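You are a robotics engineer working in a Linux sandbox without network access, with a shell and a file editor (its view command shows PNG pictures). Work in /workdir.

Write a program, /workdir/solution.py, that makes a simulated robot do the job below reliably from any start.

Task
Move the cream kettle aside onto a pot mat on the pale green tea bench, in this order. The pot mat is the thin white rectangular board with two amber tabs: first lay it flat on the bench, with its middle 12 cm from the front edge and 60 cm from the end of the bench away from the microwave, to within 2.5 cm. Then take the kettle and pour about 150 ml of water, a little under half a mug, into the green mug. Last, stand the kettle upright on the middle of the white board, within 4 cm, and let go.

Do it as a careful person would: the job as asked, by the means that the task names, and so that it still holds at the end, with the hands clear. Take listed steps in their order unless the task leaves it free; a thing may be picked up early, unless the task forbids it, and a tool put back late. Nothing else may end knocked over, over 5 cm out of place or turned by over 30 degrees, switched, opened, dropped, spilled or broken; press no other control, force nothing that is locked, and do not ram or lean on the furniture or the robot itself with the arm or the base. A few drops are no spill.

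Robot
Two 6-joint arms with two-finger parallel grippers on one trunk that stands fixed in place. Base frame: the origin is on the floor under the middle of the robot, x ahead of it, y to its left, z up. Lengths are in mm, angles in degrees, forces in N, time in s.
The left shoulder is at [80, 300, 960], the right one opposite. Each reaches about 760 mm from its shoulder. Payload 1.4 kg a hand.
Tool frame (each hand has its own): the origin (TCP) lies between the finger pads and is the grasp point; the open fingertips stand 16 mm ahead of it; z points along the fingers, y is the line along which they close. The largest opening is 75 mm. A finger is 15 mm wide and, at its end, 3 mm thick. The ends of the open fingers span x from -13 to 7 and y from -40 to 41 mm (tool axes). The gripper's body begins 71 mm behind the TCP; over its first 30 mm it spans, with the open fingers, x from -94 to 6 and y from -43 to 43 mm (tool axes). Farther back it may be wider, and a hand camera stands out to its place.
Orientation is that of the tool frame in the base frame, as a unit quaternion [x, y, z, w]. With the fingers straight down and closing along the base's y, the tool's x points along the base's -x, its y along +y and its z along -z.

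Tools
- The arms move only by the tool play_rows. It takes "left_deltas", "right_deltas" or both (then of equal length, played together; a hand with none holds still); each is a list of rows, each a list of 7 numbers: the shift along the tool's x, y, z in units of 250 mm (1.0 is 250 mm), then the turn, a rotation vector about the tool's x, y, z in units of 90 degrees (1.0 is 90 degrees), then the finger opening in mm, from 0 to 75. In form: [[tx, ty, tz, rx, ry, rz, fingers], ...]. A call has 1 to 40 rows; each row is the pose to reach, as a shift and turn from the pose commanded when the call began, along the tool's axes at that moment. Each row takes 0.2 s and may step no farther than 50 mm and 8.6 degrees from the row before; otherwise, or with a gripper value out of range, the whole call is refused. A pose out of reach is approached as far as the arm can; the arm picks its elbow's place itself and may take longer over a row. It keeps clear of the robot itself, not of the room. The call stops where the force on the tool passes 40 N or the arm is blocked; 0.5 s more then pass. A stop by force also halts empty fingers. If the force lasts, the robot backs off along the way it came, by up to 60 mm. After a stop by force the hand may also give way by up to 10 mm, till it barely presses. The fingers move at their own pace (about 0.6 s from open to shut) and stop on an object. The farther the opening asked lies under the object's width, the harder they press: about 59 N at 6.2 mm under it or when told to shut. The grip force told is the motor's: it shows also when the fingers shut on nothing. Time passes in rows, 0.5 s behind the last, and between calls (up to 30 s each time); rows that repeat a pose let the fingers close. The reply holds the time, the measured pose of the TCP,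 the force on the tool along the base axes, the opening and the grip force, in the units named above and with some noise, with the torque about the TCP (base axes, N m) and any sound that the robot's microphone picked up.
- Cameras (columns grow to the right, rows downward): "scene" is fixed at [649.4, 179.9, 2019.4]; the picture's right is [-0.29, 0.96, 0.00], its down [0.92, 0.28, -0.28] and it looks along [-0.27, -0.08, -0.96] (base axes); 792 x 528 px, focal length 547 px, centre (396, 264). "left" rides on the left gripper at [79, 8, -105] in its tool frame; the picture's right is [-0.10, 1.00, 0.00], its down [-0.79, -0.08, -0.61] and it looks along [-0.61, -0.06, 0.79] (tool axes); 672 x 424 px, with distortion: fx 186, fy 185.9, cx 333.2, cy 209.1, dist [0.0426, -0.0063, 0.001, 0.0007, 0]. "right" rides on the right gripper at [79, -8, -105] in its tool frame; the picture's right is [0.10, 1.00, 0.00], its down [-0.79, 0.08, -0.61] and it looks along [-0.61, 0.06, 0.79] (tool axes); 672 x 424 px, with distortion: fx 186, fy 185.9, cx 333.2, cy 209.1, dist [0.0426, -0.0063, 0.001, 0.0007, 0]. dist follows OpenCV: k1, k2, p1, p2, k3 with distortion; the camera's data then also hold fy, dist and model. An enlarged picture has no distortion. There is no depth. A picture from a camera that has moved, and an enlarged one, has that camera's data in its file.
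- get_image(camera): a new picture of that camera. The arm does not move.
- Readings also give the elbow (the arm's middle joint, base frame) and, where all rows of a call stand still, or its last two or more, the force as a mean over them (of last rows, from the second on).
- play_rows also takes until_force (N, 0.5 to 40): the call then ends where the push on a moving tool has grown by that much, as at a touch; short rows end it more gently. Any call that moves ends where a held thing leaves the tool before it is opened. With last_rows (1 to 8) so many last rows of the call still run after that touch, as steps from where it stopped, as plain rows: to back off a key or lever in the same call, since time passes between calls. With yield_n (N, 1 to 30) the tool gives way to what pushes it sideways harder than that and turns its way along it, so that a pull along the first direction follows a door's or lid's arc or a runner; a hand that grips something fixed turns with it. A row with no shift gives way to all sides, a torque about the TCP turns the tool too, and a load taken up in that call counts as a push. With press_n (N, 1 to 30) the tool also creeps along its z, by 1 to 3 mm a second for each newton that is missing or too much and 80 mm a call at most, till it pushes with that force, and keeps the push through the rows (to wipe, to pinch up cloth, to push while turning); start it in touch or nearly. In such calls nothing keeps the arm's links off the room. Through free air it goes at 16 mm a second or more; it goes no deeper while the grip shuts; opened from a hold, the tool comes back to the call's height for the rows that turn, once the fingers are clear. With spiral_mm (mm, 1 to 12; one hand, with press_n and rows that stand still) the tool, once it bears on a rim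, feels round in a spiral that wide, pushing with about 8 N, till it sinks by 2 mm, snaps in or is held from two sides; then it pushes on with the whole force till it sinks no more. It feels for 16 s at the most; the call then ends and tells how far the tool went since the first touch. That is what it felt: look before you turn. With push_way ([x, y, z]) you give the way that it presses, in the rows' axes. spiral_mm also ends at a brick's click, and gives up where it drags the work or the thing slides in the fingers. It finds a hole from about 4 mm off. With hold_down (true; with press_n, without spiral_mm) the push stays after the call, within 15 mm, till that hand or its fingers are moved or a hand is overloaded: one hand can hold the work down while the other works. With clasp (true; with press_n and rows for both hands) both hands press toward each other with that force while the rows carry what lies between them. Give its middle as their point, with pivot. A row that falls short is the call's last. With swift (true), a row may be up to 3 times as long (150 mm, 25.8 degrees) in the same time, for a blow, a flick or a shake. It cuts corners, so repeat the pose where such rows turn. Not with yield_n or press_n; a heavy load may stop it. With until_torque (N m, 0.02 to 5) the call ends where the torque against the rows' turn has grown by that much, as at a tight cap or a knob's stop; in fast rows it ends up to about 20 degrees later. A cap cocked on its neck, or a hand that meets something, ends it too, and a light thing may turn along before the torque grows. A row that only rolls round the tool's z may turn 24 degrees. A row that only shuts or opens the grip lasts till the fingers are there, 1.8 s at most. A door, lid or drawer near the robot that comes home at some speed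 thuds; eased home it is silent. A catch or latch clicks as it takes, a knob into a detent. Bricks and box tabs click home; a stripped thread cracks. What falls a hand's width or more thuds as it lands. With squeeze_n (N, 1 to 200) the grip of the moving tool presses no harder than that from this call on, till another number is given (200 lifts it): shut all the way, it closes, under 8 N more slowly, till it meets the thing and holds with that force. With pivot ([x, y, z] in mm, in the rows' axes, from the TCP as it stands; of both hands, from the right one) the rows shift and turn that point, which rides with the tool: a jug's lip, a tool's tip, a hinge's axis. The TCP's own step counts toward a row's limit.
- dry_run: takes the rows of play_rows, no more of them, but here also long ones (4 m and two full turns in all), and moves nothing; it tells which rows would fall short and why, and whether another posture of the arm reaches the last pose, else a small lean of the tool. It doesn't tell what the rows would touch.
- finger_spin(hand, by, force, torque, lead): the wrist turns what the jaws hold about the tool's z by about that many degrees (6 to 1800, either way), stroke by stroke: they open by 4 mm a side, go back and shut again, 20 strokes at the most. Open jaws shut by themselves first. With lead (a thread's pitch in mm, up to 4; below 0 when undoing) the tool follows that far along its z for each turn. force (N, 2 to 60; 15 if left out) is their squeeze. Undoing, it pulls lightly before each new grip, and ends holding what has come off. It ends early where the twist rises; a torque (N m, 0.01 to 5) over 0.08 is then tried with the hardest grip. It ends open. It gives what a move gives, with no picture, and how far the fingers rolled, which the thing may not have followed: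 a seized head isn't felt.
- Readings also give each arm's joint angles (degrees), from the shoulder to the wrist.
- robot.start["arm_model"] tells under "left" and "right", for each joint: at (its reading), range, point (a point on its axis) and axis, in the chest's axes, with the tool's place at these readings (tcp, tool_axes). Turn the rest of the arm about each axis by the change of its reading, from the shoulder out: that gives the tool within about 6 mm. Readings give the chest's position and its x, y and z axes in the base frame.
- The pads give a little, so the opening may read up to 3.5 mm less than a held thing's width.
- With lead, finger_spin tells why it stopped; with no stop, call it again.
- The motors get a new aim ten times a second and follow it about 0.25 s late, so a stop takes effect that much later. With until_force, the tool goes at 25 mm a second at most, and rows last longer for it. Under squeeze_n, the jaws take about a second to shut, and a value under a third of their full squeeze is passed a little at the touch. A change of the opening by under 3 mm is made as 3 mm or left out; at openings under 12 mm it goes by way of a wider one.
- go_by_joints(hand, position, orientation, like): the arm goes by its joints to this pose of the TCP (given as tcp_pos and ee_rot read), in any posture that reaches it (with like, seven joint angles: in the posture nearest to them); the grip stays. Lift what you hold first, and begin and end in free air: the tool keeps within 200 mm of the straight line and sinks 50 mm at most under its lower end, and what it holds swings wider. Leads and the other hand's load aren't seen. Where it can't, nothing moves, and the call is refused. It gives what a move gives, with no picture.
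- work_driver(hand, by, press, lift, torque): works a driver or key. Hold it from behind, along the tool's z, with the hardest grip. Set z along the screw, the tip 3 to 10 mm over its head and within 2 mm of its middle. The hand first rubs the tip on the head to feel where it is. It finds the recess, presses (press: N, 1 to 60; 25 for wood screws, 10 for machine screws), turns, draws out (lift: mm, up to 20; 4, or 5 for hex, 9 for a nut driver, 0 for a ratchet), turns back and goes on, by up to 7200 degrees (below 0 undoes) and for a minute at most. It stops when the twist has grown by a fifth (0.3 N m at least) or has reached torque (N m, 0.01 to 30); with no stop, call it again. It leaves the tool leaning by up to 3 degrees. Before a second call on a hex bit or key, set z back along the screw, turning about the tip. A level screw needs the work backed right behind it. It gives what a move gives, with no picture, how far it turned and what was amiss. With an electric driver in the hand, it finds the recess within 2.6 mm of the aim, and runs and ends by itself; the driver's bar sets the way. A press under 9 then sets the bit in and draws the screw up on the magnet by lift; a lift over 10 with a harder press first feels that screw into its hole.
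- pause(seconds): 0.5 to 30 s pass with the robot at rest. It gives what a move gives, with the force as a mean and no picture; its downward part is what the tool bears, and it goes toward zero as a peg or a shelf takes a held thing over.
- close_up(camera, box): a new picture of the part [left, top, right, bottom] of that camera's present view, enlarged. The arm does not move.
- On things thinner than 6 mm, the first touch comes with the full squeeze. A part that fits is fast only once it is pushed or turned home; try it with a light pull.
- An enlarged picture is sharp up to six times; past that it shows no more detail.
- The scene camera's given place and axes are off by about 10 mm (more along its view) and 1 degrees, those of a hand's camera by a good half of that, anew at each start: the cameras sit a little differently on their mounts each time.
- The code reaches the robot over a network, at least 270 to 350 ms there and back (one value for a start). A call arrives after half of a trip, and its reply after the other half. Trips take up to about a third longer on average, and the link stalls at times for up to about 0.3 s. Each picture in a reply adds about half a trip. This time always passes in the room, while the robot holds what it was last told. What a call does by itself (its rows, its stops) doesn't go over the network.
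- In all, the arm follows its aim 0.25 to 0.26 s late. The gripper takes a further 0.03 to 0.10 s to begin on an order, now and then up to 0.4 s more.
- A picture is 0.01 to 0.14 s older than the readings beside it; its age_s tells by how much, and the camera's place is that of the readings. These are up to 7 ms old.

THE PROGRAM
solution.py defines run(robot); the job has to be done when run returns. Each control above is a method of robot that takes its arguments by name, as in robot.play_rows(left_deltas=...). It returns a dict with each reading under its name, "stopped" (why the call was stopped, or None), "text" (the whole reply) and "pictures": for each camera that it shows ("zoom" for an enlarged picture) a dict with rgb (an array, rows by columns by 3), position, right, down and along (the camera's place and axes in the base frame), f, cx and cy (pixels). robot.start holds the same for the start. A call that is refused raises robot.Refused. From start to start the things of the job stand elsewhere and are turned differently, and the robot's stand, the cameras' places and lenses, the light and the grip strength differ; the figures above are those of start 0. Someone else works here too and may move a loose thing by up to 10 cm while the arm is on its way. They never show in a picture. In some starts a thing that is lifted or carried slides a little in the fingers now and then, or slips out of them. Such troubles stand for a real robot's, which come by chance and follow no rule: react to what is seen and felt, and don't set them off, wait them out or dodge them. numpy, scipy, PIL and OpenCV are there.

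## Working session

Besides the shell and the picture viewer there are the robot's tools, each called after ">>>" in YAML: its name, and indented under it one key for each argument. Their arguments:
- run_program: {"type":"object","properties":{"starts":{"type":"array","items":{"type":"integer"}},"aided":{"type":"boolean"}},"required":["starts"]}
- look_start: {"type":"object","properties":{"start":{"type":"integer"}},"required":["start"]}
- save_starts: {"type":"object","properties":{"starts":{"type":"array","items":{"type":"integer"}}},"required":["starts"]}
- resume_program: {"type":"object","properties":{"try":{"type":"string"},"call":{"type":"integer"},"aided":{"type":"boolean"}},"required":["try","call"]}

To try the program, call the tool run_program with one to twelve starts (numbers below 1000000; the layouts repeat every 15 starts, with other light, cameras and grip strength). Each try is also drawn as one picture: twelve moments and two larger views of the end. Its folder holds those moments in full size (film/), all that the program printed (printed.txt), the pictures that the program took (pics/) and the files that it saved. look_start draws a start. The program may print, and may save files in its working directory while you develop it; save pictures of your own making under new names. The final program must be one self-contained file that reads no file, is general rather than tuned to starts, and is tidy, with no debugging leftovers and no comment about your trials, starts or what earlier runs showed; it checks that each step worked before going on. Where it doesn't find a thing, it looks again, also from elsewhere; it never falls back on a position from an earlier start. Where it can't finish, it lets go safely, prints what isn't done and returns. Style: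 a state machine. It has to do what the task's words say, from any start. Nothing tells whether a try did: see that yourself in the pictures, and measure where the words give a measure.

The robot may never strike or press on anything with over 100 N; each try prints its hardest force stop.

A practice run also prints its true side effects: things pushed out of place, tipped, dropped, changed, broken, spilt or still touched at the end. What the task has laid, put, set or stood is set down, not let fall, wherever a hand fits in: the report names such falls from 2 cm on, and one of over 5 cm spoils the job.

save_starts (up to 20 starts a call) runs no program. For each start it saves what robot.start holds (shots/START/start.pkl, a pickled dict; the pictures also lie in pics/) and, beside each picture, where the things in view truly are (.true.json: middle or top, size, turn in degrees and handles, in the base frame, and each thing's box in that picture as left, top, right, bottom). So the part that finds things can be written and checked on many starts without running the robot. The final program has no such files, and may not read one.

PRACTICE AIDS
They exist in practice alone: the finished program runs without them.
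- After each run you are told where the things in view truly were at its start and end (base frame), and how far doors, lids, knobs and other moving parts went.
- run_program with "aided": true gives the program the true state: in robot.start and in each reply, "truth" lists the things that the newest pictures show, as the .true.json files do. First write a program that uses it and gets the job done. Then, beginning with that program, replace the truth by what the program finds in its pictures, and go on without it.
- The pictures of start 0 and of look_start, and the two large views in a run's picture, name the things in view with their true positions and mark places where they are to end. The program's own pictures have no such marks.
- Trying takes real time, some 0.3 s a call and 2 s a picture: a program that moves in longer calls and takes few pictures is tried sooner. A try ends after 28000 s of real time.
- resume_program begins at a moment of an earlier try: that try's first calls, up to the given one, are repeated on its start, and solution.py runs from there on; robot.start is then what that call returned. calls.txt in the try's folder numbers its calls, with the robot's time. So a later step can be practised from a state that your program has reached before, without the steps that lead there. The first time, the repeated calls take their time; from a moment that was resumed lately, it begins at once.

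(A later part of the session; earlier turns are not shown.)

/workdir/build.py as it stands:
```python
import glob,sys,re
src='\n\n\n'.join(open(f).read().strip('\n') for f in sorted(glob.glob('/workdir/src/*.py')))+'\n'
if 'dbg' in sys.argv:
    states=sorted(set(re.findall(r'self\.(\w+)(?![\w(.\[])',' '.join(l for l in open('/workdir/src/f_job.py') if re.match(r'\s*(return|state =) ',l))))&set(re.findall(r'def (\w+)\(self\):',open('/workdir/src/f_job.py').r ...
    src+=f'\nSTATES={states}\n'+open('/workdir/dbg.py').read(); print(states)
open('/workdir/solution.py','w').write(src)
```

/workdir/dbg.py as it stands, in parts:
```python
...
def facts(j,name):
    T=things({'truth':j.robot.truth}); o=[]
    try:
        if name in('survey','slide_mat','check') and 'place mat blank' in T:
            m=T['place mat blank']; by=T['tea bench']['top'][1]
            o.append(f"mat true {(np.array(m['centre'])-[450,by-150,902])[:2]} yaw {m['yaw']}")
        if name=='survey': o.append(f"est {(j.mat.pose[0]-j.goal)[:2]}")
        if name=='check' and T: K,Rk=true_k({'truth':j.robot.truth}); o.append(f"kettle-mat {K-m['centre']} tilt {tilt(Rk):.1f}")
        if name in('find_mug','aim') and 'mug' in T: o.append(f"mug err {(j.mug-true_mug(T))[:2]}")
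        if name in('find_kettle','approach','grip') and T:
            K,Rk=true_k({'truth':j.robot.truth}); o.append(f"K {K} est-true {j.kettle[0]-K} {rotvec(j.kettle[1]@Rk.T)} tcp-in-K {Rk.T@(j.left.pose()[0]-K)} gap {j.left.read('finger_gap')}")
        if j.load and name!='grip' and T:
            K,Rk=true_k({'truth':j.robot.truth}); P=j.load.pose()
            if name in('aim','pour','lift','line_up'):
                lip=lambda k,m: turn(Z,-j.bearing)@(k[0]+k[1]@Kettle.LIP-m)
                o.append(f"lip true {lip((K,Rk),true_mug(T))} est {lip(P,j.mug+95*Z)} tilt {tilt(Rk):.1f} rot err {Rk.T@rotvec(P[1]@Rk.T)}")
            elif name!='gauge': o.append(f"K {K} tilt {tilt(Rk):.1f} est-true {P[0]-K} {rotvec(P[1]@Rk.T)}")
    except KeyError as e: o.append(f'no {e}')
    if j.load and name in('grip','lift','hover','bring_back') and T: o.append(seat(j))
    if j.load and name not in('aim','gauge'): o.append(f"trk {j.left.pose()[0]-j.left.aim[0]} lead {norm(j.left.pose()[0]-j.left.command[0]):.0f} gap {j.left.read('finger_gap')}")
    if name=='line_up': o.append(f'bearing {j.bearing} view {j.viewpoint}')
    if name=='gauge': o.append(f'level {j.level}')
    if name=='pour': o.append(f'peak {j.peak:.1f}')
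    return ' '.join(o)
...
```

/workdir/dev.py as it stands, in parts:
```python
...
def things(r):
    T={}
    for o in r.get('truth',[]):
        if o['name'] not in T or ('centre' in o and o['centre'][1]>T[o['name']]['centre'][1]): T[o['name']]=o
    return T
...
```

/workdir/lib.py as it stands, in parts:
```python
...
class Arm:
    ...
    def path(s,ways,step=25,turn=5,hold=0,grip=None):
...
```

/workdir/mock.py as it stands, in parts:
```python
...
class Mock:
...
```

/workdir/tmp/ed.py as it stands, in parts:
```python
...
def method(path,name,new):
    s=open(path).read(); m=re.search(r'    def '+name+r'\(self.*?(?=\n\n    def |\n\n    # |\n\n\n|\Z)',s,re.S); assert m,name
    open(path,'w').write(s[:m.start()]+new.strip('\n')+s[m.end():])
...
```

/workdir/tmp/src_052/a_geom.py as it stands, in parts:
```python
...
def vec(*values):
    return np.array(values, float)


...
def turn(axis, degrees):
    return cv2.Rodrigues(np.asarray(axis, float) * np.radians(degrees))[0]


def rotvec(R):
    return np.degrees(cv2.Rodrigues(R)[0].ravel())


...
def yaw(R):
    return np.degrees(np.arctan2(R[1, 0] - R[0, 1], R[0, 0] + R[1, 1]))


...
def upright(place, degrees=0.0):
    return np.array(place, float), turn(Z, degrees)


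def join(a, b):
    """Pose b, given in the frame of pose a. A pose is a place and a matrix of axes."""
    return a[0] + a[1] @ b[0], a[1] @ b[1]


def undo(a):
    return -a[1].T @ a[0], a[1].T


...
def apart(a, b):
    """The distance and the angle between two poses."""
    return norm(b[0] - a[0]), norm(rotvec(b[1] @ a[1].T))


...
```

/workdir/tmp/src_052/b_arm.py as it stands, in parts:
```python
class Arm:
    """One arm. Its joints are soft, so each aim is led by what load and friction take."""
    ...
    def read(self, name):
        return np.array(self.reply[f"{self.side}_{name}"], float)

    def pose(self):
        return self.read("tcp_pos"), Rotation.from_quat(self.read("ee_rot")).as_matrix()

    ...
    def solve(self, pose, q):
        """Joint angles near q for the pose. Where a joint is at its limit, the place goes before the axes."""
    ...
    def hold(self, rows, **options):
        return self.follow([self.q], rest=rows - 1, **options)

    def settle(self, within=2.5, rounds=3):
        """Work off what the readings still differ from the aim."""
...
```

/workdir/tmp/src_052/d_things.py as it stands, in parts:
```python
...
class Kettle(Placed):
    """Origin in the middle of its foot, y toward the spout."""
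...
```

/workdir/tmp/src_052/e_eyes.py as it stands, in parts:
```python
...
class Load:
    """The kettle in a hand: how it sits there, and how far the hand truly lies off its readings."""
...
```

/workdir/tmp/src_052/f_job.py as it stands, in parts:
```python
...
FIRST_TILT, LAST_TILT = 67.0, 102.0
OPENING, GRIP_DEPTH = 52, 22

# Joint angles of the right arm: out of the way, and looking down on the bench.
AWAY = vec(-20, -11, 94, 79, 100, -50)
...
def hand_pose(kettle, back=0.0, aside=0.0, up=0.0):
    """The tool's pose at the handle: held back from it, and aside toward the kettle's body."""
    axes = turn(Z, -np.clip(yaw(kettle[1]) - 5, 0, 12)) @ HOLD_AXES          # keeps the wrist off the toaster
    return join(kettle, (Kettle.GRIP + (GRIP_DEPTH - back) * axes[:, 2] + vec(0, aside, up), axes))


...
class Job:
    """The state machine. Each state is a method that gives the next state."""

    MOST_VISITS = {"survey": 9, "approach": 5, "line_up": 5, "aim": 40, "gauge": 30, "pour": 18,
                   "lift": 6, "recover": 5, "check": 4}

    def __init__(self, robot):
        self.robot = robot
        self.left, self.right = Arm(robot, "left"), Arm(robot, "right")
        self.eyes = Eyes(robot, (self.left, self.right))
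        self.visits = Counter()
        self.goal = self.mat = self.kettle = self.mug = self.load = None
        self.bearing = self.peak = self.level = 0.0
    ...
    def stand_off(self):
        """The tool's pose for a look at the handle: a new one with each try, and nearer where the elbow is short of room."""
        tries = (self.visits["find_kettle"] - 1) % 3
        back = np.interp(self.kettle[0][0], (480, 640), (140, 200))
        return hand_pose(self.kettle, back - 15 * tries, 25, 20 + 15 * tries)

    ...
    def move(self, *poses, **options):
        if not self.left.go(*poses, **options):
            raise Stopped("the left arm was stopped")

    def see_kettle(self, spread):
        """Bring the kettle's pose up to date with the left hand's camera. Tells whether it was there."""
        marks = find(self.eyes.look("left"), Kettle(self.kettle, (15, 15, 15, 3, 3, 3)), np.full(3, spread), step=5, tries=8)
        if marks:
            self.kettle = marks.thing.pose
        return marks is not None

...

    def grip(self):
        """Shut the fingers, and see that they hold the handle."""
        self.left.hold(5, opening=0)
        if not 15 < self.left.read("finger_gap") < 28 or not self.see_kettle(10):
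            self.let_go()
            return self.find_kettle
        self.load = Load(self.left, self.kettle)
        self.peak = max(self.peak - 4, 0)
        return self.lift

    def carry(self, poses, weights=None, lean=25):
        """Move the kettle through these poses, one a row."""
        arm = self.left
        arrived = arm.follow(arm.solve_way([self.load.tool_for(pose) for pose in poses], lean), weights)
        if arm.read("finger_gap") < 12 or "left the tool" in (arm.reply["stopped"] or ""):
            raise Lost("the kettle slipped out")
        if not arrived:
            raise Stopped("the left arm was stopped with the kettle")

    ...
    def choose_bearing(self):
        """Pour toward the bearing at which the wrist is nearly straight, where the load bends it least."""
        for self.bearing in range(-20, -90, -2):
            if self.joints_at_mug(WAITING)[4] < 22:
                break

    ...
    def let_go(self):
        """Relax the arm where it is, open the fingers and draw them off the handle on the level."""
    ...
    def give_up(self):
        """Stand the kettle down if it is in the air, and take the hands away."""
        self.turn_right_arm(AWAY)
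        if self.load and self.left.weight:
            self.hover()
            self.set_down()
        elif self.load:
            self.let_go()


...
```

```bash
cd /workdir; cat tmp/t26.py; python3 - <<'E'
import pickle,glob,sys,json
sys.path.insert(0,'/workdir')
from dev import *
from mock import Mock
for i in range(15):
    m=Mock(i); arm=Arm(m,'left'); T=things(m.start); K=vec(688,T['tea bench']['top'][1]+18,916)
    q0=vec(25,50,60,-8,110,9)
    es=[arm.solve(hand_pose(upright(K,y)),q0)[2] for y in (0,-10,-20,-30)]
    print(i,m.start['chest position'],arm.points[0],arm.points[1],'K',K,'e',np.array(es),'mug',T['mug']['centre'][:2] if 'mug' in T else None,'toaster',T.get('toaster',{}).get('centre'),T.get('toaster',{}).get('size'))
E
```

```text
import sys; sys.path.insert(0,'/workdir')
from dev import *
from mock import Mock
from tmp.lay import LAY,green
from exp1 import kdist
np.set_printoptions(precision=0)
def boxd(P,lo,hi): return np.linalg.norm(np.maximum(np.maximum(vec(*lo)-P,P-vec(*hi)),0),axis=-1)
SURF=np.vstack([ring(r,h,0,count=24)[0] for r,h in((78,0),(74,60),(68,120),(58,198))]+[np.c_[np.zeros(8),Kettle.HANDLE-[10,0]],[Kettle.LIP,vec(0,15,225),vec(-110,-62,20)]])
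TOAST={100:[(545,-238),(518,-300)],150:[(518,-300),(545,-270)],200:[(518,-300),(545,-270)],250:[(545,-270)]}
def judge(j,way,by):
    L=j.left; ks=[j.load.kettle_at(L.chain(q)[0]) for q in way]; rim=j.mug+np.vstack([ring(39,95,0)[0],ring(75,85,0)[0]])
    S=np.array([k[0]+SURF@k[1].T for k in ks]); B=np.array([L.balls(q) for q in way])
    mug=min(kdist(rim,*k).min() for k in ks); hand=cdist(B.reshape(-1,3),rim).min()-50
    mw=min(boxd(S,(440,by+270,900),(900,900,1175)).min(),boxd(B,(440,by+270,900),(900,900,1175)).min()-50)
    to=min(min(boxd(S,(fx+30,by+cy-52,900),(900,by+cy+52,1060)).min()-30,boxd(S,(fx-28,by+cy-20,1010),(900,by+cy+20,1045)).min()) for fx,cy in TOAST[by])
    door=boxd(B,(-55,by+360,0),(-5,2000,2000)).min()-50
    own=min(kdist(b[:7],*k).min() for b,k in zip(B,ks))-45
    return dict(n=len(way),mug=mug,hand=hand,mw=mw,toast=to,door=door,own=own,low=S[...,2].min(),tilt=max(tilt(k[1]) for k in ks),roll=max(abs(np.degrees(np.arcsin(k[1][2,0]))) for k in ks),j3=min(q[2] for q in way),dq=np.abs(np.diff(way,axis=0)).max(),step=max(norm(a[0]+a[1]@Kettle.MIDDLE-b[0]-b[1]@Kettle.MIDDLE) for a,b in zip(ks,ks[1:])),lead=max(L.lead(q,13.5) for q in way),j4=min(q[3] for q in way),j5=min(q[4] for q in way),j6=min(118-abs(q[5]) for q in way))
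def setup(i,dm=(0,0)):
    m=Mock(i); j=Job(m); by=LAY[i]['tea bench'][0]['top'][1]
    j.mug=vec(*(green(i)[0]+dm),900); j.mat=Mat(upright((450,by-150,900)),np.zeros(6)); j.goal=j.mat.pose[0]
    j.kettle=upright((688,by+18,916)); L=j.left
    j.move((vec(330,260,1080),tool_axes(-10,65)),(vec(420,by,1130),tool_axes(-20,30)),hand_pose(j.kettle,200,25,20),hand_pose(j.kettle),opening=0)
    j.load=Load(L,j.kettle); j.choose_bearing(); return j,by
def fmt(d): return ' '.join(f'{k} {v:.0f}' for k,v in d.items())
def arch(j,a,b,rise,n):
    L=j.left; qa=L.solve(j.load.tool_for(a),L.q); qb=L.solve(j.load.tool_for(b),L.q)[0]
    return [moved(j.load.kettle_at(L.chain(qa+(qb-qa)*s)[0]),np.multiply(rise,np.sin(np.pi*s))) for s in np.arange(1,n+1)/n]

def lift(j,by,rise):
    L=j.left; start=j.load.pose()
    sw=lambda d,a:(start[0]+d,turn(Z,a)@start[1])
    way=fill_in([start,sw(40*Z,-4)],5,5); way+=fill_in([way[-1],sw(68*Z,-10),sw(vec(-10,2,95),-16)],15,5)
    way+=arch(j,way[-1],j.at_mug(ARRIVING),rise,24)
    w=L.solve_way([j.load.tool_for(p) for p in way]); d=judge(j,w[8:],by); j.carry(way); return d
def back(j,by,rise):
    L=j.left
    j.carry_to(j.at_mug(WAITING))
    way=fill_in([j.load.aim(),j.at_mug(ARRIVING)],16,3); way+=arch(j,way[-1],j.hover_pose(),rise,28)
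    w=L.solve_way([j.load.tool_for(p) for p in way]); return judge(j,w,by)
def worst(ds): return {k:(max if k in('n','tilt','roll','dq','step','lead') else min)(d[k] for d in ds) for k in ds[0]}
if __name__=='__main__':
  for rise in ((0,0,50),(-20,0,60),(-40,0,70),(-60,0,70),(-40,-20,70),(-40,0,90)):
    A,B=[],[]
    for i in range(15):
        j,by=setup(i); A.append(lift(j,by,rise)); B.append(back(j,by,rise))
    print(rise,'lift',fmt(worst(A))); print(rise,'back',fmt(worst(B)))
0 [-0.1, -0.1, 960.0] [ 59.9 299.9 919.1] [ 79.9 299.8 960. ] K [688. 218. 916.] e [66.7 77.7 85.5 90.7] mug [435.0, 381.0] toaster None None
1 [-0.1, -0.1, 960.2] [ 59.9 299.9 919.3] [ 79.9 299.8 960.2] K [688. 268. 916.] e [74.  83.2 89.7 93.7] mug [474.0, 459.0] toaster None None
2 [0.1, 0.1, 960.1] [ 60.1 300.1 919.2] [ 80.1 300.2 960.1] K [688. 218. 916.] e [66.7 77.7 85.6 90.8] mug [421.0, 360.0] toaster None None
3 [0.1, -0.0, 960.1] [ 60.1 300.  919.2] [ 80.1 300.1 960.1] K [688. 118. 916.] e [38.  58.3 70.5 78.9] mug [488.0, 242.0] toaster None None
4 [-0.1, 0.1, 959.9] [ 59.9 300.1 919. ] [ 79.9 300.  959.9] K [688. 118. 916.] e [37.8 58.2 70.5 78.8] mug [418.0, 216.0] toaster None None
5 [-0.2, 0.0, 959.9] [ 59.8 300.  919. ] [ 79.8 300.1 959.9] K [688. 168. 916.] e [55.9 69.6 79.2 85.8] mug [456.0, 331.0] toaster None None
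6 [-0.1, -0.0, 960.0] [ 59.9 300.  919.1] [ 79.9 300.1 960. ] K [688. 118. 916.] e [37.8 58.2 70.5 78.8] mug [481.0, 261.0] toaster None None
7 [0.1, -0.0, 959.8] [ 60.1 300.  918.9] [ 80.1 300.1 959.8] K [688. 218. 916.] e [66.7 77.7 85.6 90.8] mug [410.0, 287.0] toaster None None
8 [0.0, 0.1, 960.0] [ 60.  300.1 919.1] [ 80.  299.9 960. ] K [688. 168. 916.] e [56.  69.7 79.3 85.9] mug [478.0, 182.0] toaster None None
9 [-0.0, 0.0, 960.1] [ 60.  300.  919.2] [ 80.  300.1 960.1] K [688. 118. 916.] e [38.1 58.3 70.6 78.9] mug [401.0, 304.0] toaster None None
10 [-0.1, -0.1, 959.7] [ 59.9 299.9 918.8] [ 79.9 299.8 959.7] K [688. 218. 916.] e [66.7 77.7 85.5 90.7] mug [472.0, 335.0] toaster None None
11 [0.0, 0.0, 960.2] [ 60.  300.  919.3] [ 80.  300.1 960.2] K [688. 118. 916.] e [38.  58.3 70.5 78.9] mug [445.0, 179.0] toaster None None
12 [-0.2, -0.3, 959.9] [ 59.8 299.7 919. ] [ 79.8 299.6 959.9] K [688. 118. 916.] e [37.8 58.2 70.4 78.8] mug [425.0, 200.0] toaster None None
13 [-0.0, 0.0, 959.9] [ 60. 300. 919.] [ 80.  300.1 959.9] K [688. 118. 916.] e [38.  58.3 70.5 78.8] mug [447.0, 234.0] toaster None None
14 [-0.0, 0.0, 960.0] [ 60.  300.  919.1] [ 80.  299.9 960. ] K [688. 168. 916.] e [56.  69.7 79.3 85.9] mug [494.0, 305.0] toaster None None
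```

```bash
cd /workdir; python3 - <<'E'
from tmp.ed import *
method(J,'approach','''
    def close_in(self, back, aside):
        self.move(hand_pose(self.kettle, back, aside), step=14)
        self.left.settle(within=3 + back / 25)

    def step_back(self):
        """The hand's camera does not show the kettle where it was."""
        self.move(self.stand_off())
        return self.find_kettle

    def approach(self):
        """Bring the fingers up to the handle in stages, with a look before each."""
        for spread, back, aside in ((40, 110, 15), (15, 50, 10)):
            if not self.see_kettle(spread):
                return self.step_back
            self.close_in(back, aside)
        return self.grip

    def turn_kettle(self):
        """Draw the handle nearer with the fingertips, turning the kettle where it stands."""
        place, axes = self.kettle
        angles = np.linspace(0, max(yaw(axes), 0) + 14, 8)
        arc = [hand_pose((place, turn(Z, -angle) @ axes), GRIP_DEPTH, 4, 6) for angle in angles]
        self.move(arc[0], step=14)
        self.left.hold(4, opening=0)
        if self.holds_handle():
            self.move(*arc[1:])
            self.kettle = place, turn(Z, -angles[-1]) @ axes
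        self.left.hold(3, opening=OPENING)
        self.close_in(50, 10)
        return self.grip

    def holds_handle(self):
        return 15 < self.left.read("finger_gap") < 28
''')
method(J,'grip','''
    def grip(self):
        """Shut the fingers round the handle, and see that it sits deep between them."""
        if not self.see_kettle(15):
            return self.step_back
        if self.left.solve(hand_pose(self.kettle), self.left.q)[2] < LEAST_BEND or yaw(self.kettle[1]) > 9:
            return self.turn_kettle
        self.close_in(0, 6)
        self.left.hold(5, opening=0)
        if self.holds_handle() and self.see_kettle(10):
            depth, _, height = join(undo(self.kettle), self.left.pose())[0] - Kettle.GRIP
            if depth > 4 and -20 < height < 10:
                self.load = Load(self.left, self.kettle)
                self.peak = max(self.peak - 4, 0)
                return self.lift
        self.let_go()
        return self.find_kettle
''')
sub(J,"OPENING, GRIP_DEPTH = 52, 22\n","OPENING, GRIP_DEPTH = 52, 22\nLEAST_BEND = 50                                        # of the elbow: straighter than this, the arm is unsteady\n")
sub(J,'"approach": 5, ','"approach": 6, "grip": 12, "turn_kettle": 5, ')
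sub(J,'''"aim": 40, "gauge": 30, "pour": 18,
                   "lift"''','''"aim": 40, "gauge": 30,
                   "pour": 18, "lift"''')
sub(J,'"""Pour toward the bearing at which the wrist is nearly straight, where the load bends it least."""','"""Pour toward the bearing at which the hand lies nearly along the wrist\'s softest axis, so that it sags least."""')
sub(J,'''        elif self.load:
            self.let_go()''','''        elif self.load or self.kettle and apart(self.left.pose(), hand_pose(self.kettle))[0] < 120:
            self.let_go()''')
sub('/workdir/dbg.py',"if name in('find_kettle','approach','grip') and T:","if name in('find_kettle','approach','grip','turn_kettle') and T:")
sub('/workdir/dbg.py',"""o.append(f"K {K} est-true {j.kettle[0]-K} {rotvec(j.kettle[1]@Rk.T)} tcp-in-K {Rk.T@(j.left.pose()[0]-K)} gap""","""o.append(f"K {K} yaw {yaw(Rk):.0f} est-true {j.kettle[0]-K} {rotvec(j.kettle[1]@Rk.T)} seen {join(undo(j.kettle),j.left.pose())[0]-Kettle.GRIP} e {j.left.q[2]:.0f} gap""")
E
python3 build.py dbg; awk 'length>128' src/*.py
```

```text
['aim', 'approach', 'bring_back', 'check', 'find_kettle', 'find_load', 'find_mug', 'gauge', 'give_up', 'grip', 'hover', 'lift', 'line_up', 'pour', 'recover', 'set_down', 'slide_mat', 'step_back', 'survey', 'turn_kettle']
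```

>>> run_program:
  starts: [102,108]
  aided: true

```text
start 102: the program ran to its end; ended at 202 s after 81 calls; force stops 0; side effects: none; picture: runs/058_start102/film.png
truly, at the start (base frame, mm): place mat blank middle [383.0, -130.0, 902.0], turned -90.0 degrees; tea bench top [608.0, 100.0, 900.0], turned -90.0 degrees; kettle middle [688.0, 87.0, 1014.0], turned -90.0 degrees; mug middle [425.0, 200.0, 947.0], turned 108.0 degrees; microwave timer dial middle [438.0, 417.0, 997.0], turned to 0.0 degrees (shut 0.0, open 300.0); teaspoon middle [370.0, -458.0, 907.0], turned -90.0 degrees; microwave power dial middle [438.0, 417.0, 1094.0], turned to 180.0 degrees (shut 0.0, open 180.0); kitchen scale tare button middle [442.0, -493.0, 919.0], slid to -0.0 (shut 0.0, open 2.0); kitchen scale middle [528.0, -438.0, 909.0], turned -90.0 degrees; tea bench first drawer middle [511.0, 430.0, 797.0], slid to 0.0 (shut 0.0, open 320.0); microwave door middle [466.0, 646.0, 1041.0], turned to 0.0 degrees (shut 0.0, open 100.0); kettle switch middle [591.0, 63.0, 938.0], turned to 0.0 degrees (shut 0.0, open 14.0); tea bench second drawer middle [511.0, -230.0, 797.0], slid to 0.0 (shut 0.0, open 320.0); toaster browning dial middle [540.0, -168.0, 938.0], turned to 100.0 degrees (shut 0.0, open 250.0); kettle lid middle [689.0, 115.0, 1115.0], turned to -0.0 degrees (shut 0.0, open 82.0); kettle base middle [688.0, 118.0, 911.0], turned -90.0 degrees
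truly, at the end (base frame, mm): place mat blank middle [449.0, -38.0, 902.0], turned -90.0 degrees; tea bench top [608.0, 100.0, 900.0], turned -90.0 degrees; kettle middle [439.0, -67.0, 1002.0], turned -101.0 degrees; mug middle [425.0, 200.0, 947.0], turned 108.0 degrees; kettle switch middle [339.0, -72.0, 926.0], turned to 0.0 degrees (shut 0.0, open 14.0); kettle lid middle [445.0, -40.0, 1103.0], turned to -0.0 degrees (shut 0.0, open 82.0); teaspoon middle [370.0, -458.0, 907.0], turned -90.0 degrees; kitchen scale tare button middle [442.0, -493.0, 919.0], slid to -0.0 (shut 0.0, open 2.0); toaster browning dial middle [540.0, -168.0, 938.0], turned to 100.0 degrees (shut 0.0, open 250.0); toaster cancel button middle [543.0, -108.0, 938.0], slid to -0.0 (shut 0.0, open 2.0); kitchen scale middle [528.0, -438.0, 909.0], turned -90.0 degrees; tea bench second drawer middle [511.0, -230.0, 797.0], slid to 0.0 (shut 0.0, open 320.0); toaster lever middle [649.0, -138.0, 1026.0], slid to -0.0 (shut 0.0, open 76.0); toaster middle [680.0, -138.0, 995.0], turned -90.0 degrees
truly, parts that move: microwave timer dial turns from 0 (shut) to 300 (open) degrees: 0 at the start, 0 to 0 on the way, 0 at the end; microwave power dial turns from 0 (shut) to 180 (open) degrees: 180 at the start, 180 to 180 on the way, 180 at the end; kitchen scale tare button slides from 0 (shut) to 2 (open) mm: -0 at the start, -0 to -0 on the way, -0 at the end; tea bench first drawer slides from 0 (shut) to 320 (open) mm: 0 at the start, 0 to 0 on the way, 0 at the end; microwave door turns from 0 (shut) to 100 (open) degrees: 0 at the start, 0 to 0 on the way, 0 at the end; kettle switch turns from 0 (shut) to 14 (open) degrees: 0 at the start, 0 to 0 on the way, 0 at the end; tea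 bench second drawer slides from 0 (shut) to 320 (open) mm: 0 at the start, 0 to 0 on the way, 0 at the end; toaster browning dial turns from 0 (shut) to 250 (open) degrees: 100 at the start, 100 to 100 on the way, 100 at the end
k 83.2
71 167.4 [aim] mug err [-11.7  -2.3] lip true [-56.2 -28.9  73.4] est [-54.9 -26.4  72.5] tilt 49.8 rot err [ 0.2 -0.2  0.3] Mug@s70:0.51/29 Mug@r71:0.59/82 Kettle@s70:0.69/120 Kettle@r71:0.72/73
72 167.4 [gauge] level 45.0 Mug@r72:0.71/82 W 45.0:0.136 seen 4.0
74 178.8 [bring_back] K [ 198.4  135.6 1002.6] tilt 49.8 est-true [-8.2 -3.2 -1.5] [ 0.1 -0.1  0.4] seat [  15.9 -133.7  113.2] [-6.1 -5.5  0.3] grip 60.0 trk [-4.6 -0.8  7.5] lead 36 gap 20.0 Mat@s74:0.82/122 Mat@s74:0.82/122
76 187.6 [hover] K [411.  -31.1 969.3] tilt 3.7 est-true [-10.    0.4   5.6] [-0.3  0.1 -0.1] seat [  19.3 -123.4  119. ] [-8.7 -4.5  1.3] grip 60.0 trk [-2.7 -1.9 -1.3] lead 63 gap 20.0 Kettle@s76:0.69/76 Mat@s76:0.72/59 Mat@s76:0.72/59
80 201.2 [set_down] 
81 201.2 [check] mat true [-1. 12.] yaw -90.0 kettle-mat [-3.9  1.5  2.1] tilt 0.1 Kettle@s81:0.63/118 Mat@s81:0.66/61 Mat@s81:0.66/61
All done.


                                                                                                                                                                                                                                                                                                                                                                                                                                                                                                                                                                                                                                                                                                                                                                                                                                                                                                                                                                                                                                                                                                                                                                                                                                                                                                                    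                                                                                                                                                                                                                                        
END 201.2 level 45.0 peak 83.1 todo [] {'survey': 2, 'grip': 2, 'aim': 8, 'gauge': 7, 'pour': 6}

start 108: the program ran to its end; ended at 240 s after 100 calls; force stops 0; side effects: none; picture: runs/058_start108/film.png
truly, at the start (base frame, mm): place mat blank middle [436.0, -195.0, 902.0], turned -90.0 degrees; tea bench top [608.0, 100.0, 900.0], turned -90.0 degrees; kettle middle [688.0, 87.0, 1014.0], turned -90.0 degrees; mug middle [488.0, 242.0, 947.0], turned -6.0 degrees; microwave timer dial middle [438.0, 417.0, 997.0], turned to 0.0 degrees (shut 0.0, open 300.0); teaspoon middle [370.0, -461.0, 907.0], turned -90.0 degrees; microwave power dial middle [438.0, 417.0, 1094.0], turned to 180.0 degrees (shut 0.0, open 180.0); kitchen scale tare button middle [442.0, -496.0, 919.0], slid to -0.0 (shut 0.0, open 2.0); kitchen scale middle [528.0, -441.0, 909.0], turned -90.0 degrees; tea bench first drawer middle [511.0, 430.0, 797.0], slid to 0.0 (shut 0.0, open 320.0); microwave door middle [466.0, 646.0, 1041.0], turned to 0.0 degrees (shut 0.0, open 100.0); kettle switch middle [591.0, 63.0, 938.0], turned to 0.0 degrees (shut 0.0, open 14.0); kitchen door lever middle [-31.0, 563.0, 1021.0], turned to -0.0 degrees (shut 0.0, open 40.0); tea bench second drawer middle [511.0, -230.0, 797.0], slid to 0.0 (shut 0.0, open 320.0); toaster browning dial middle [540.0, -171.0, 938.0], turned to 100.0 degrees (shut 0.0, open 250.0); kettle lid middle [689.0, 115.0, 1115.0], turned to -0.0 degrees (shut 0.0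, open 82.0)
truly, at the end (base frame, mm): place mat blank middle [446.0, -58.0, 902.0], turned -91.0 degrees; tea bench top [608.0, 100.0, 900.0], turned -90.0 degrees; kettle middle [433.0, -92.0, 1002.0], turned -106.0 degrees; mug middle [488.0, 242.0, 947.0], turned -6.0 degrees; kettle switch middle [334.0, -90.0, 926.0], turned to 0.0 degrees (shut 0.0, open 14.0); kettle lid middle [441.0, -66.0, 1103.0], turned to -0.0 degrees (shut 0.0, open 82.0); teaspoon middle [370.0, -461.0, 907.0], turned -90.0 degrees; kitchen scale tare button middle [442.0, -496.0, 919.0], slid to -0.0 (shut 0.0, open 2.0); toaster browning dial middle [540.0, -171.0, 938.0], turned to 100.0 degrees (shut 0.0, open 250.0); toaster cancel button middle [543.0, -111.0, 938.0], slid to -0.0 (shut 0.0, open 2.0); kitchen scale middle [528.0, -441.0, 909.0], turned -90.0 degrees; tea bench second drawer middle [511.0, -230.0, 797.0], slid to 0.0 (shut 0.0, open 320.0); toaster lever middle [649.0, -141.0, 1026.0], slid to -0.0 (shut 0.0, open 76.0); toaster middle [680.0, -141.0, 995.0], turned -90.0 degrees
truly, parts that move: microwave timer dial turns from 0 (shut) to 300 (open) degrees: 0 at the start, 0 to 0 on the way, 0 at the end; microwave power dial turns from 0 (shut) to 180 (open) degrees: 180 at the start, 180 to 180 on the way, 180 at the end; kitchen scale tare button slides from 0 (shut) to 2 (open) mm: -0 at the start, -0 to -0 on the way, -0 at the end; tea bench first drawer slides from 0 (shut) to 320 (open) mm: 0 at the start, 0 to 0 on the way, 0 at the end; microwave door turns from 0 (shut) to 100 (open) degrees: 0 at the start, 0 to 0 on the way, 0 at the end; kettle switch turns from 0 (shut) to 14 (open) degrees: 0 at the start, 0 to 0 on the way, 0 at the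 end; kitchen door lever turns from 0 (shut) to 40 (open) degrees: -0 at the start, -0 to -0 on the way, -0 at the end; tea bench second drawer slides from 0 (shut) to 320 (open) mm: 0 at the start, 0 to 0 on the way, 0 at the end
-51.6 -25.2  80.1] est [-52.9 -22.2  78.3] tilt 47.8 rot err [ 0.1  0.2 -0.1] Mug@s86:0.56/41 Mug@r87:0.65/82 Kettle@s86:0.70/118 Kettle@r87:0.70/71
88 201.2 [gauge] level 51.0 Mug@r88:0.72/82 W 51.0:0.119 seen 4.0
91 213.6 [bring_back] K [ 248.5  176.6 1002.5] tilt 47.8 est-true [ 6.9 -7.1 -2.3] [ 0.1 -0.1 -0.5] seat [  40.7 -106.8  114.6] [ -1.3 -10.3   6.2] grip 49.2 trk [-1.3 -1.7  7.4] lead 42 gap 19.4 Mat@s91:0.83/122 Mat@s91:0.83/122
95 222.3 [hover] K [421.9 -66.9 947.4] tilt 3.6 est-true [1.4 7.8 4.6] [3.1 2.6 1.8] seat [  39.1 -120.1  102.1] [ 3.3 -7.8  5.1] grip 49.6 trk [-4.3  5.9 -5.4] lead 63 gap 19.4 Kettle@s93:0.44/94! Kettle@s94:0.41/92! Kettle@l95:0.58/53 Mat@s93:0.66/60 Mat@s93:0.66/60
99 239.3 [set_down] 
100 239.3 [check] mat true [-4. -8.] yaw -91.0 kettle-mat [-4.2 -4.7  2. ] tilt 0.1 Kettle@s100:0.66/116 Mat@s100:0.65/74 Mat@s100:0.65/73
All done.


                                                                                                                                                                                                                                                                                                                                                                                                                                                                                                                                                                                                                                                                                                                                                                                                                                                                                                                                                                                                                                                                                                                                                                                                                                                                                                                                   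                                                                                                                                                                                                                         
END 239.3 level 51.0 peak 85.6 todo [] {'survey': 3, 'slide_mat': 2, 'grip': 2, 'aim': 9, 'gauge': 8, 'pour': 7}
```

```bash
cd /workdir; for s in 102 108; do echo == $s; grep -E ">>|failed|END|\[(find_kettle|approach|turn_kettle|grip|lift|bring_back|check)\]" runs/058_start$s/printed.txt | cut -c1-300| sed 's/  */ /g'; done
```

```text
== 102
18 56.7 [find_kettle] K [688. 118. 916.] yaw 0 est-true [-11.9 -0.7 6.9] [-0. 0. -0.1] seen [-175.7 36.3 51.6] e 105 gap 52.1 Kettle@s17:0.65/183
22 62.8 [approach] K [688. 118. 916.] yaw 0 est-true [ -1.9 -16.1 -5.5] [-8.4 -0.6 2.1] seen [-26.9 14. 6.6] e 68 gap 52.1 Kettle@l19:0.75/151 Kettle@l21:0.79/136
23 62.8 [grip] K [688. 118. 916.] yaw 0 est-true [ 0.7 -15. -5.6] [-8.4 -1.1 1.1] seen [-26.7 12.5 6.8] e 68 gap 52.1 Kettle@l23:0.73/113
28 72.5 [turn_kettle] K [690.8 122.8 916.2] yaw -13 est-true [ -2.1 -19.9 -5.8] [-8.4 1.2 -0.9] seen [-27.7 13.7 1.8] e 84 gap 52.4
33 78.2 [grip] K [691.2 122.1 916. ] yaw -10 est-true [ -3.9 -13.8 -6.7] [-8. 1.1 0.7] seen [12.5 -1.1 0.9] e 65 gap 21.1 seat [ 11.9 -124.7 111.8] [-8.3 -1.3 -2.2] grip 60.2 trk [-2.3 -4.4 2.7] lead 10 gap 21.1 Kettle@l29:0.76/112 Kettle@l33:0.61/48
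34 87.8 [lift] lip true [-58.2 -51.7 121. ] est [-59.8 -33.2 141.3] tilt 54.1 rot err [ 2.5 -0.8 0.7] seat [ 10.5 -134.6 110.5] [-5.8 -1.9 -2.3] grip 60.3 trk [-4.6 0.3 2.8] lead 39 gap 20.5
74 178.8 [bring_back] K [ 198.4 135.6 1002.6] tilt 49.8 est-true [-8.2 -3.2 -1.5] [ 0.1 -0.1 0.4] seat [ 15.9 -133.7 113.2] [-6.1 -5.5 0.3] grip 60.0 trk [-4.6 -0.8 7.5] lead 36 gap 20.0 Mat@s74:0.82/122 Mat@s74:0.82/122
81 201.2 [check] mat true [-1. 12.] yaw -90.0 kettle-mat [-3.9 1.5 2.1] tilt 0.1 Kettle@s81:0.63/118 Mat@s81:0.66/61 Mat@s81:0.66/61
END 201.2 level 45.0 peak 83.1 todo [] {'survey': 2, 'grip': 2, 'aim': 8, 'gauge': 7, 'pour': 6}
== 108
29 82.5 [find_kettle] K [688. 118. 916.] yaw 0 est-true [ 7.9 -9.8 8.3] [-0. 0. -0.1] seen [-176.4 35.2 53.4] e 100 gap 52.0 Kettle@s28:0.65/182
33 88.5 [approach] K [688. 118. 916.] yaw 0 est-true [ 1.9 9.7 -9.1] [2.8 2.7 1.7] seen [-26.5 11.7 5.1] e 60 gap 52.0 Kettle@l30:0.76/142 Kettle@l32:0.79/145
34 88.5 [grip] K [688. 118. 916.] yaw 0 est-true [ 4.7 7.3 -5.4] [2.8 2.3 0.9] seen [-26.7 13.5 1.2] e 60 gap 52.0 Kettle@l34:0.73/108
39 98.0 [turn_kettle] K [685.9 118.7 916.1] yaw -13 est-true [ 6.8 6.6 -5.5] [ 3.2 1.6 -0.6] seen [-28.8 11.7 1.4] e 80 gap 51.9
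43 102.3 [grip] K [687.8 122.1 916.2] yaw -13 est-true [ 5.3 5. -6. ] [2.2 3.3 0.6] seen [17.3 -0.3 -7. ] e 58 gap 20.6 seat [ 28.6 -121.2 83.6] [1.4 2.9 1. ] grip 56.2 trk [-2. -1.5 0.2] lead 9 gap 20.6 Kettle@l40:0.73/109 Kettle@l43:0.63/47
44 111.7 [lift] lip true [-40.5 -46. 161.7] est [-58.7 -34.6 146.5] tilt 48.5 rot err [-2.7 -4.3 3.1] seat [ 30.3 -108.3 105.5] [-1.4 -1.3 3.4] grip 54.2 trk [-7.3 0. 6.9] lead 36 gap 20.2
91 213.6 [bring_back] K [ 248.5 176.6 1002.5] tilt 47.8 est-true [ 6.9 -7.1 -2.3] [ 0.1 -0.1 -0.5] seat [ 40.7 -106.8 114.6] [ -1.3 -10.3 6.2] grip 49.2 trk [-1.3 -1.7 7.4] lead 42 gap 19.4 Mat@s91:0.83/122 Mat@s91:0.83/122
100 239.3 [check] mat true [-4. -8.] yaw -91.0 kettle-mat [-4.2 -4.7 2. ] tilt 0.1 Kettle@s100:0.66/116 Mat@s100:0.65/74 Mat@s100:0.65/73
END 239.3 level 51.0 peak 85.6 todo [] {'survey': 3, 'slide_mat': 2, 'grip': 2, 'aim': 9, 'gauge': 8, 'pour': 7}
```

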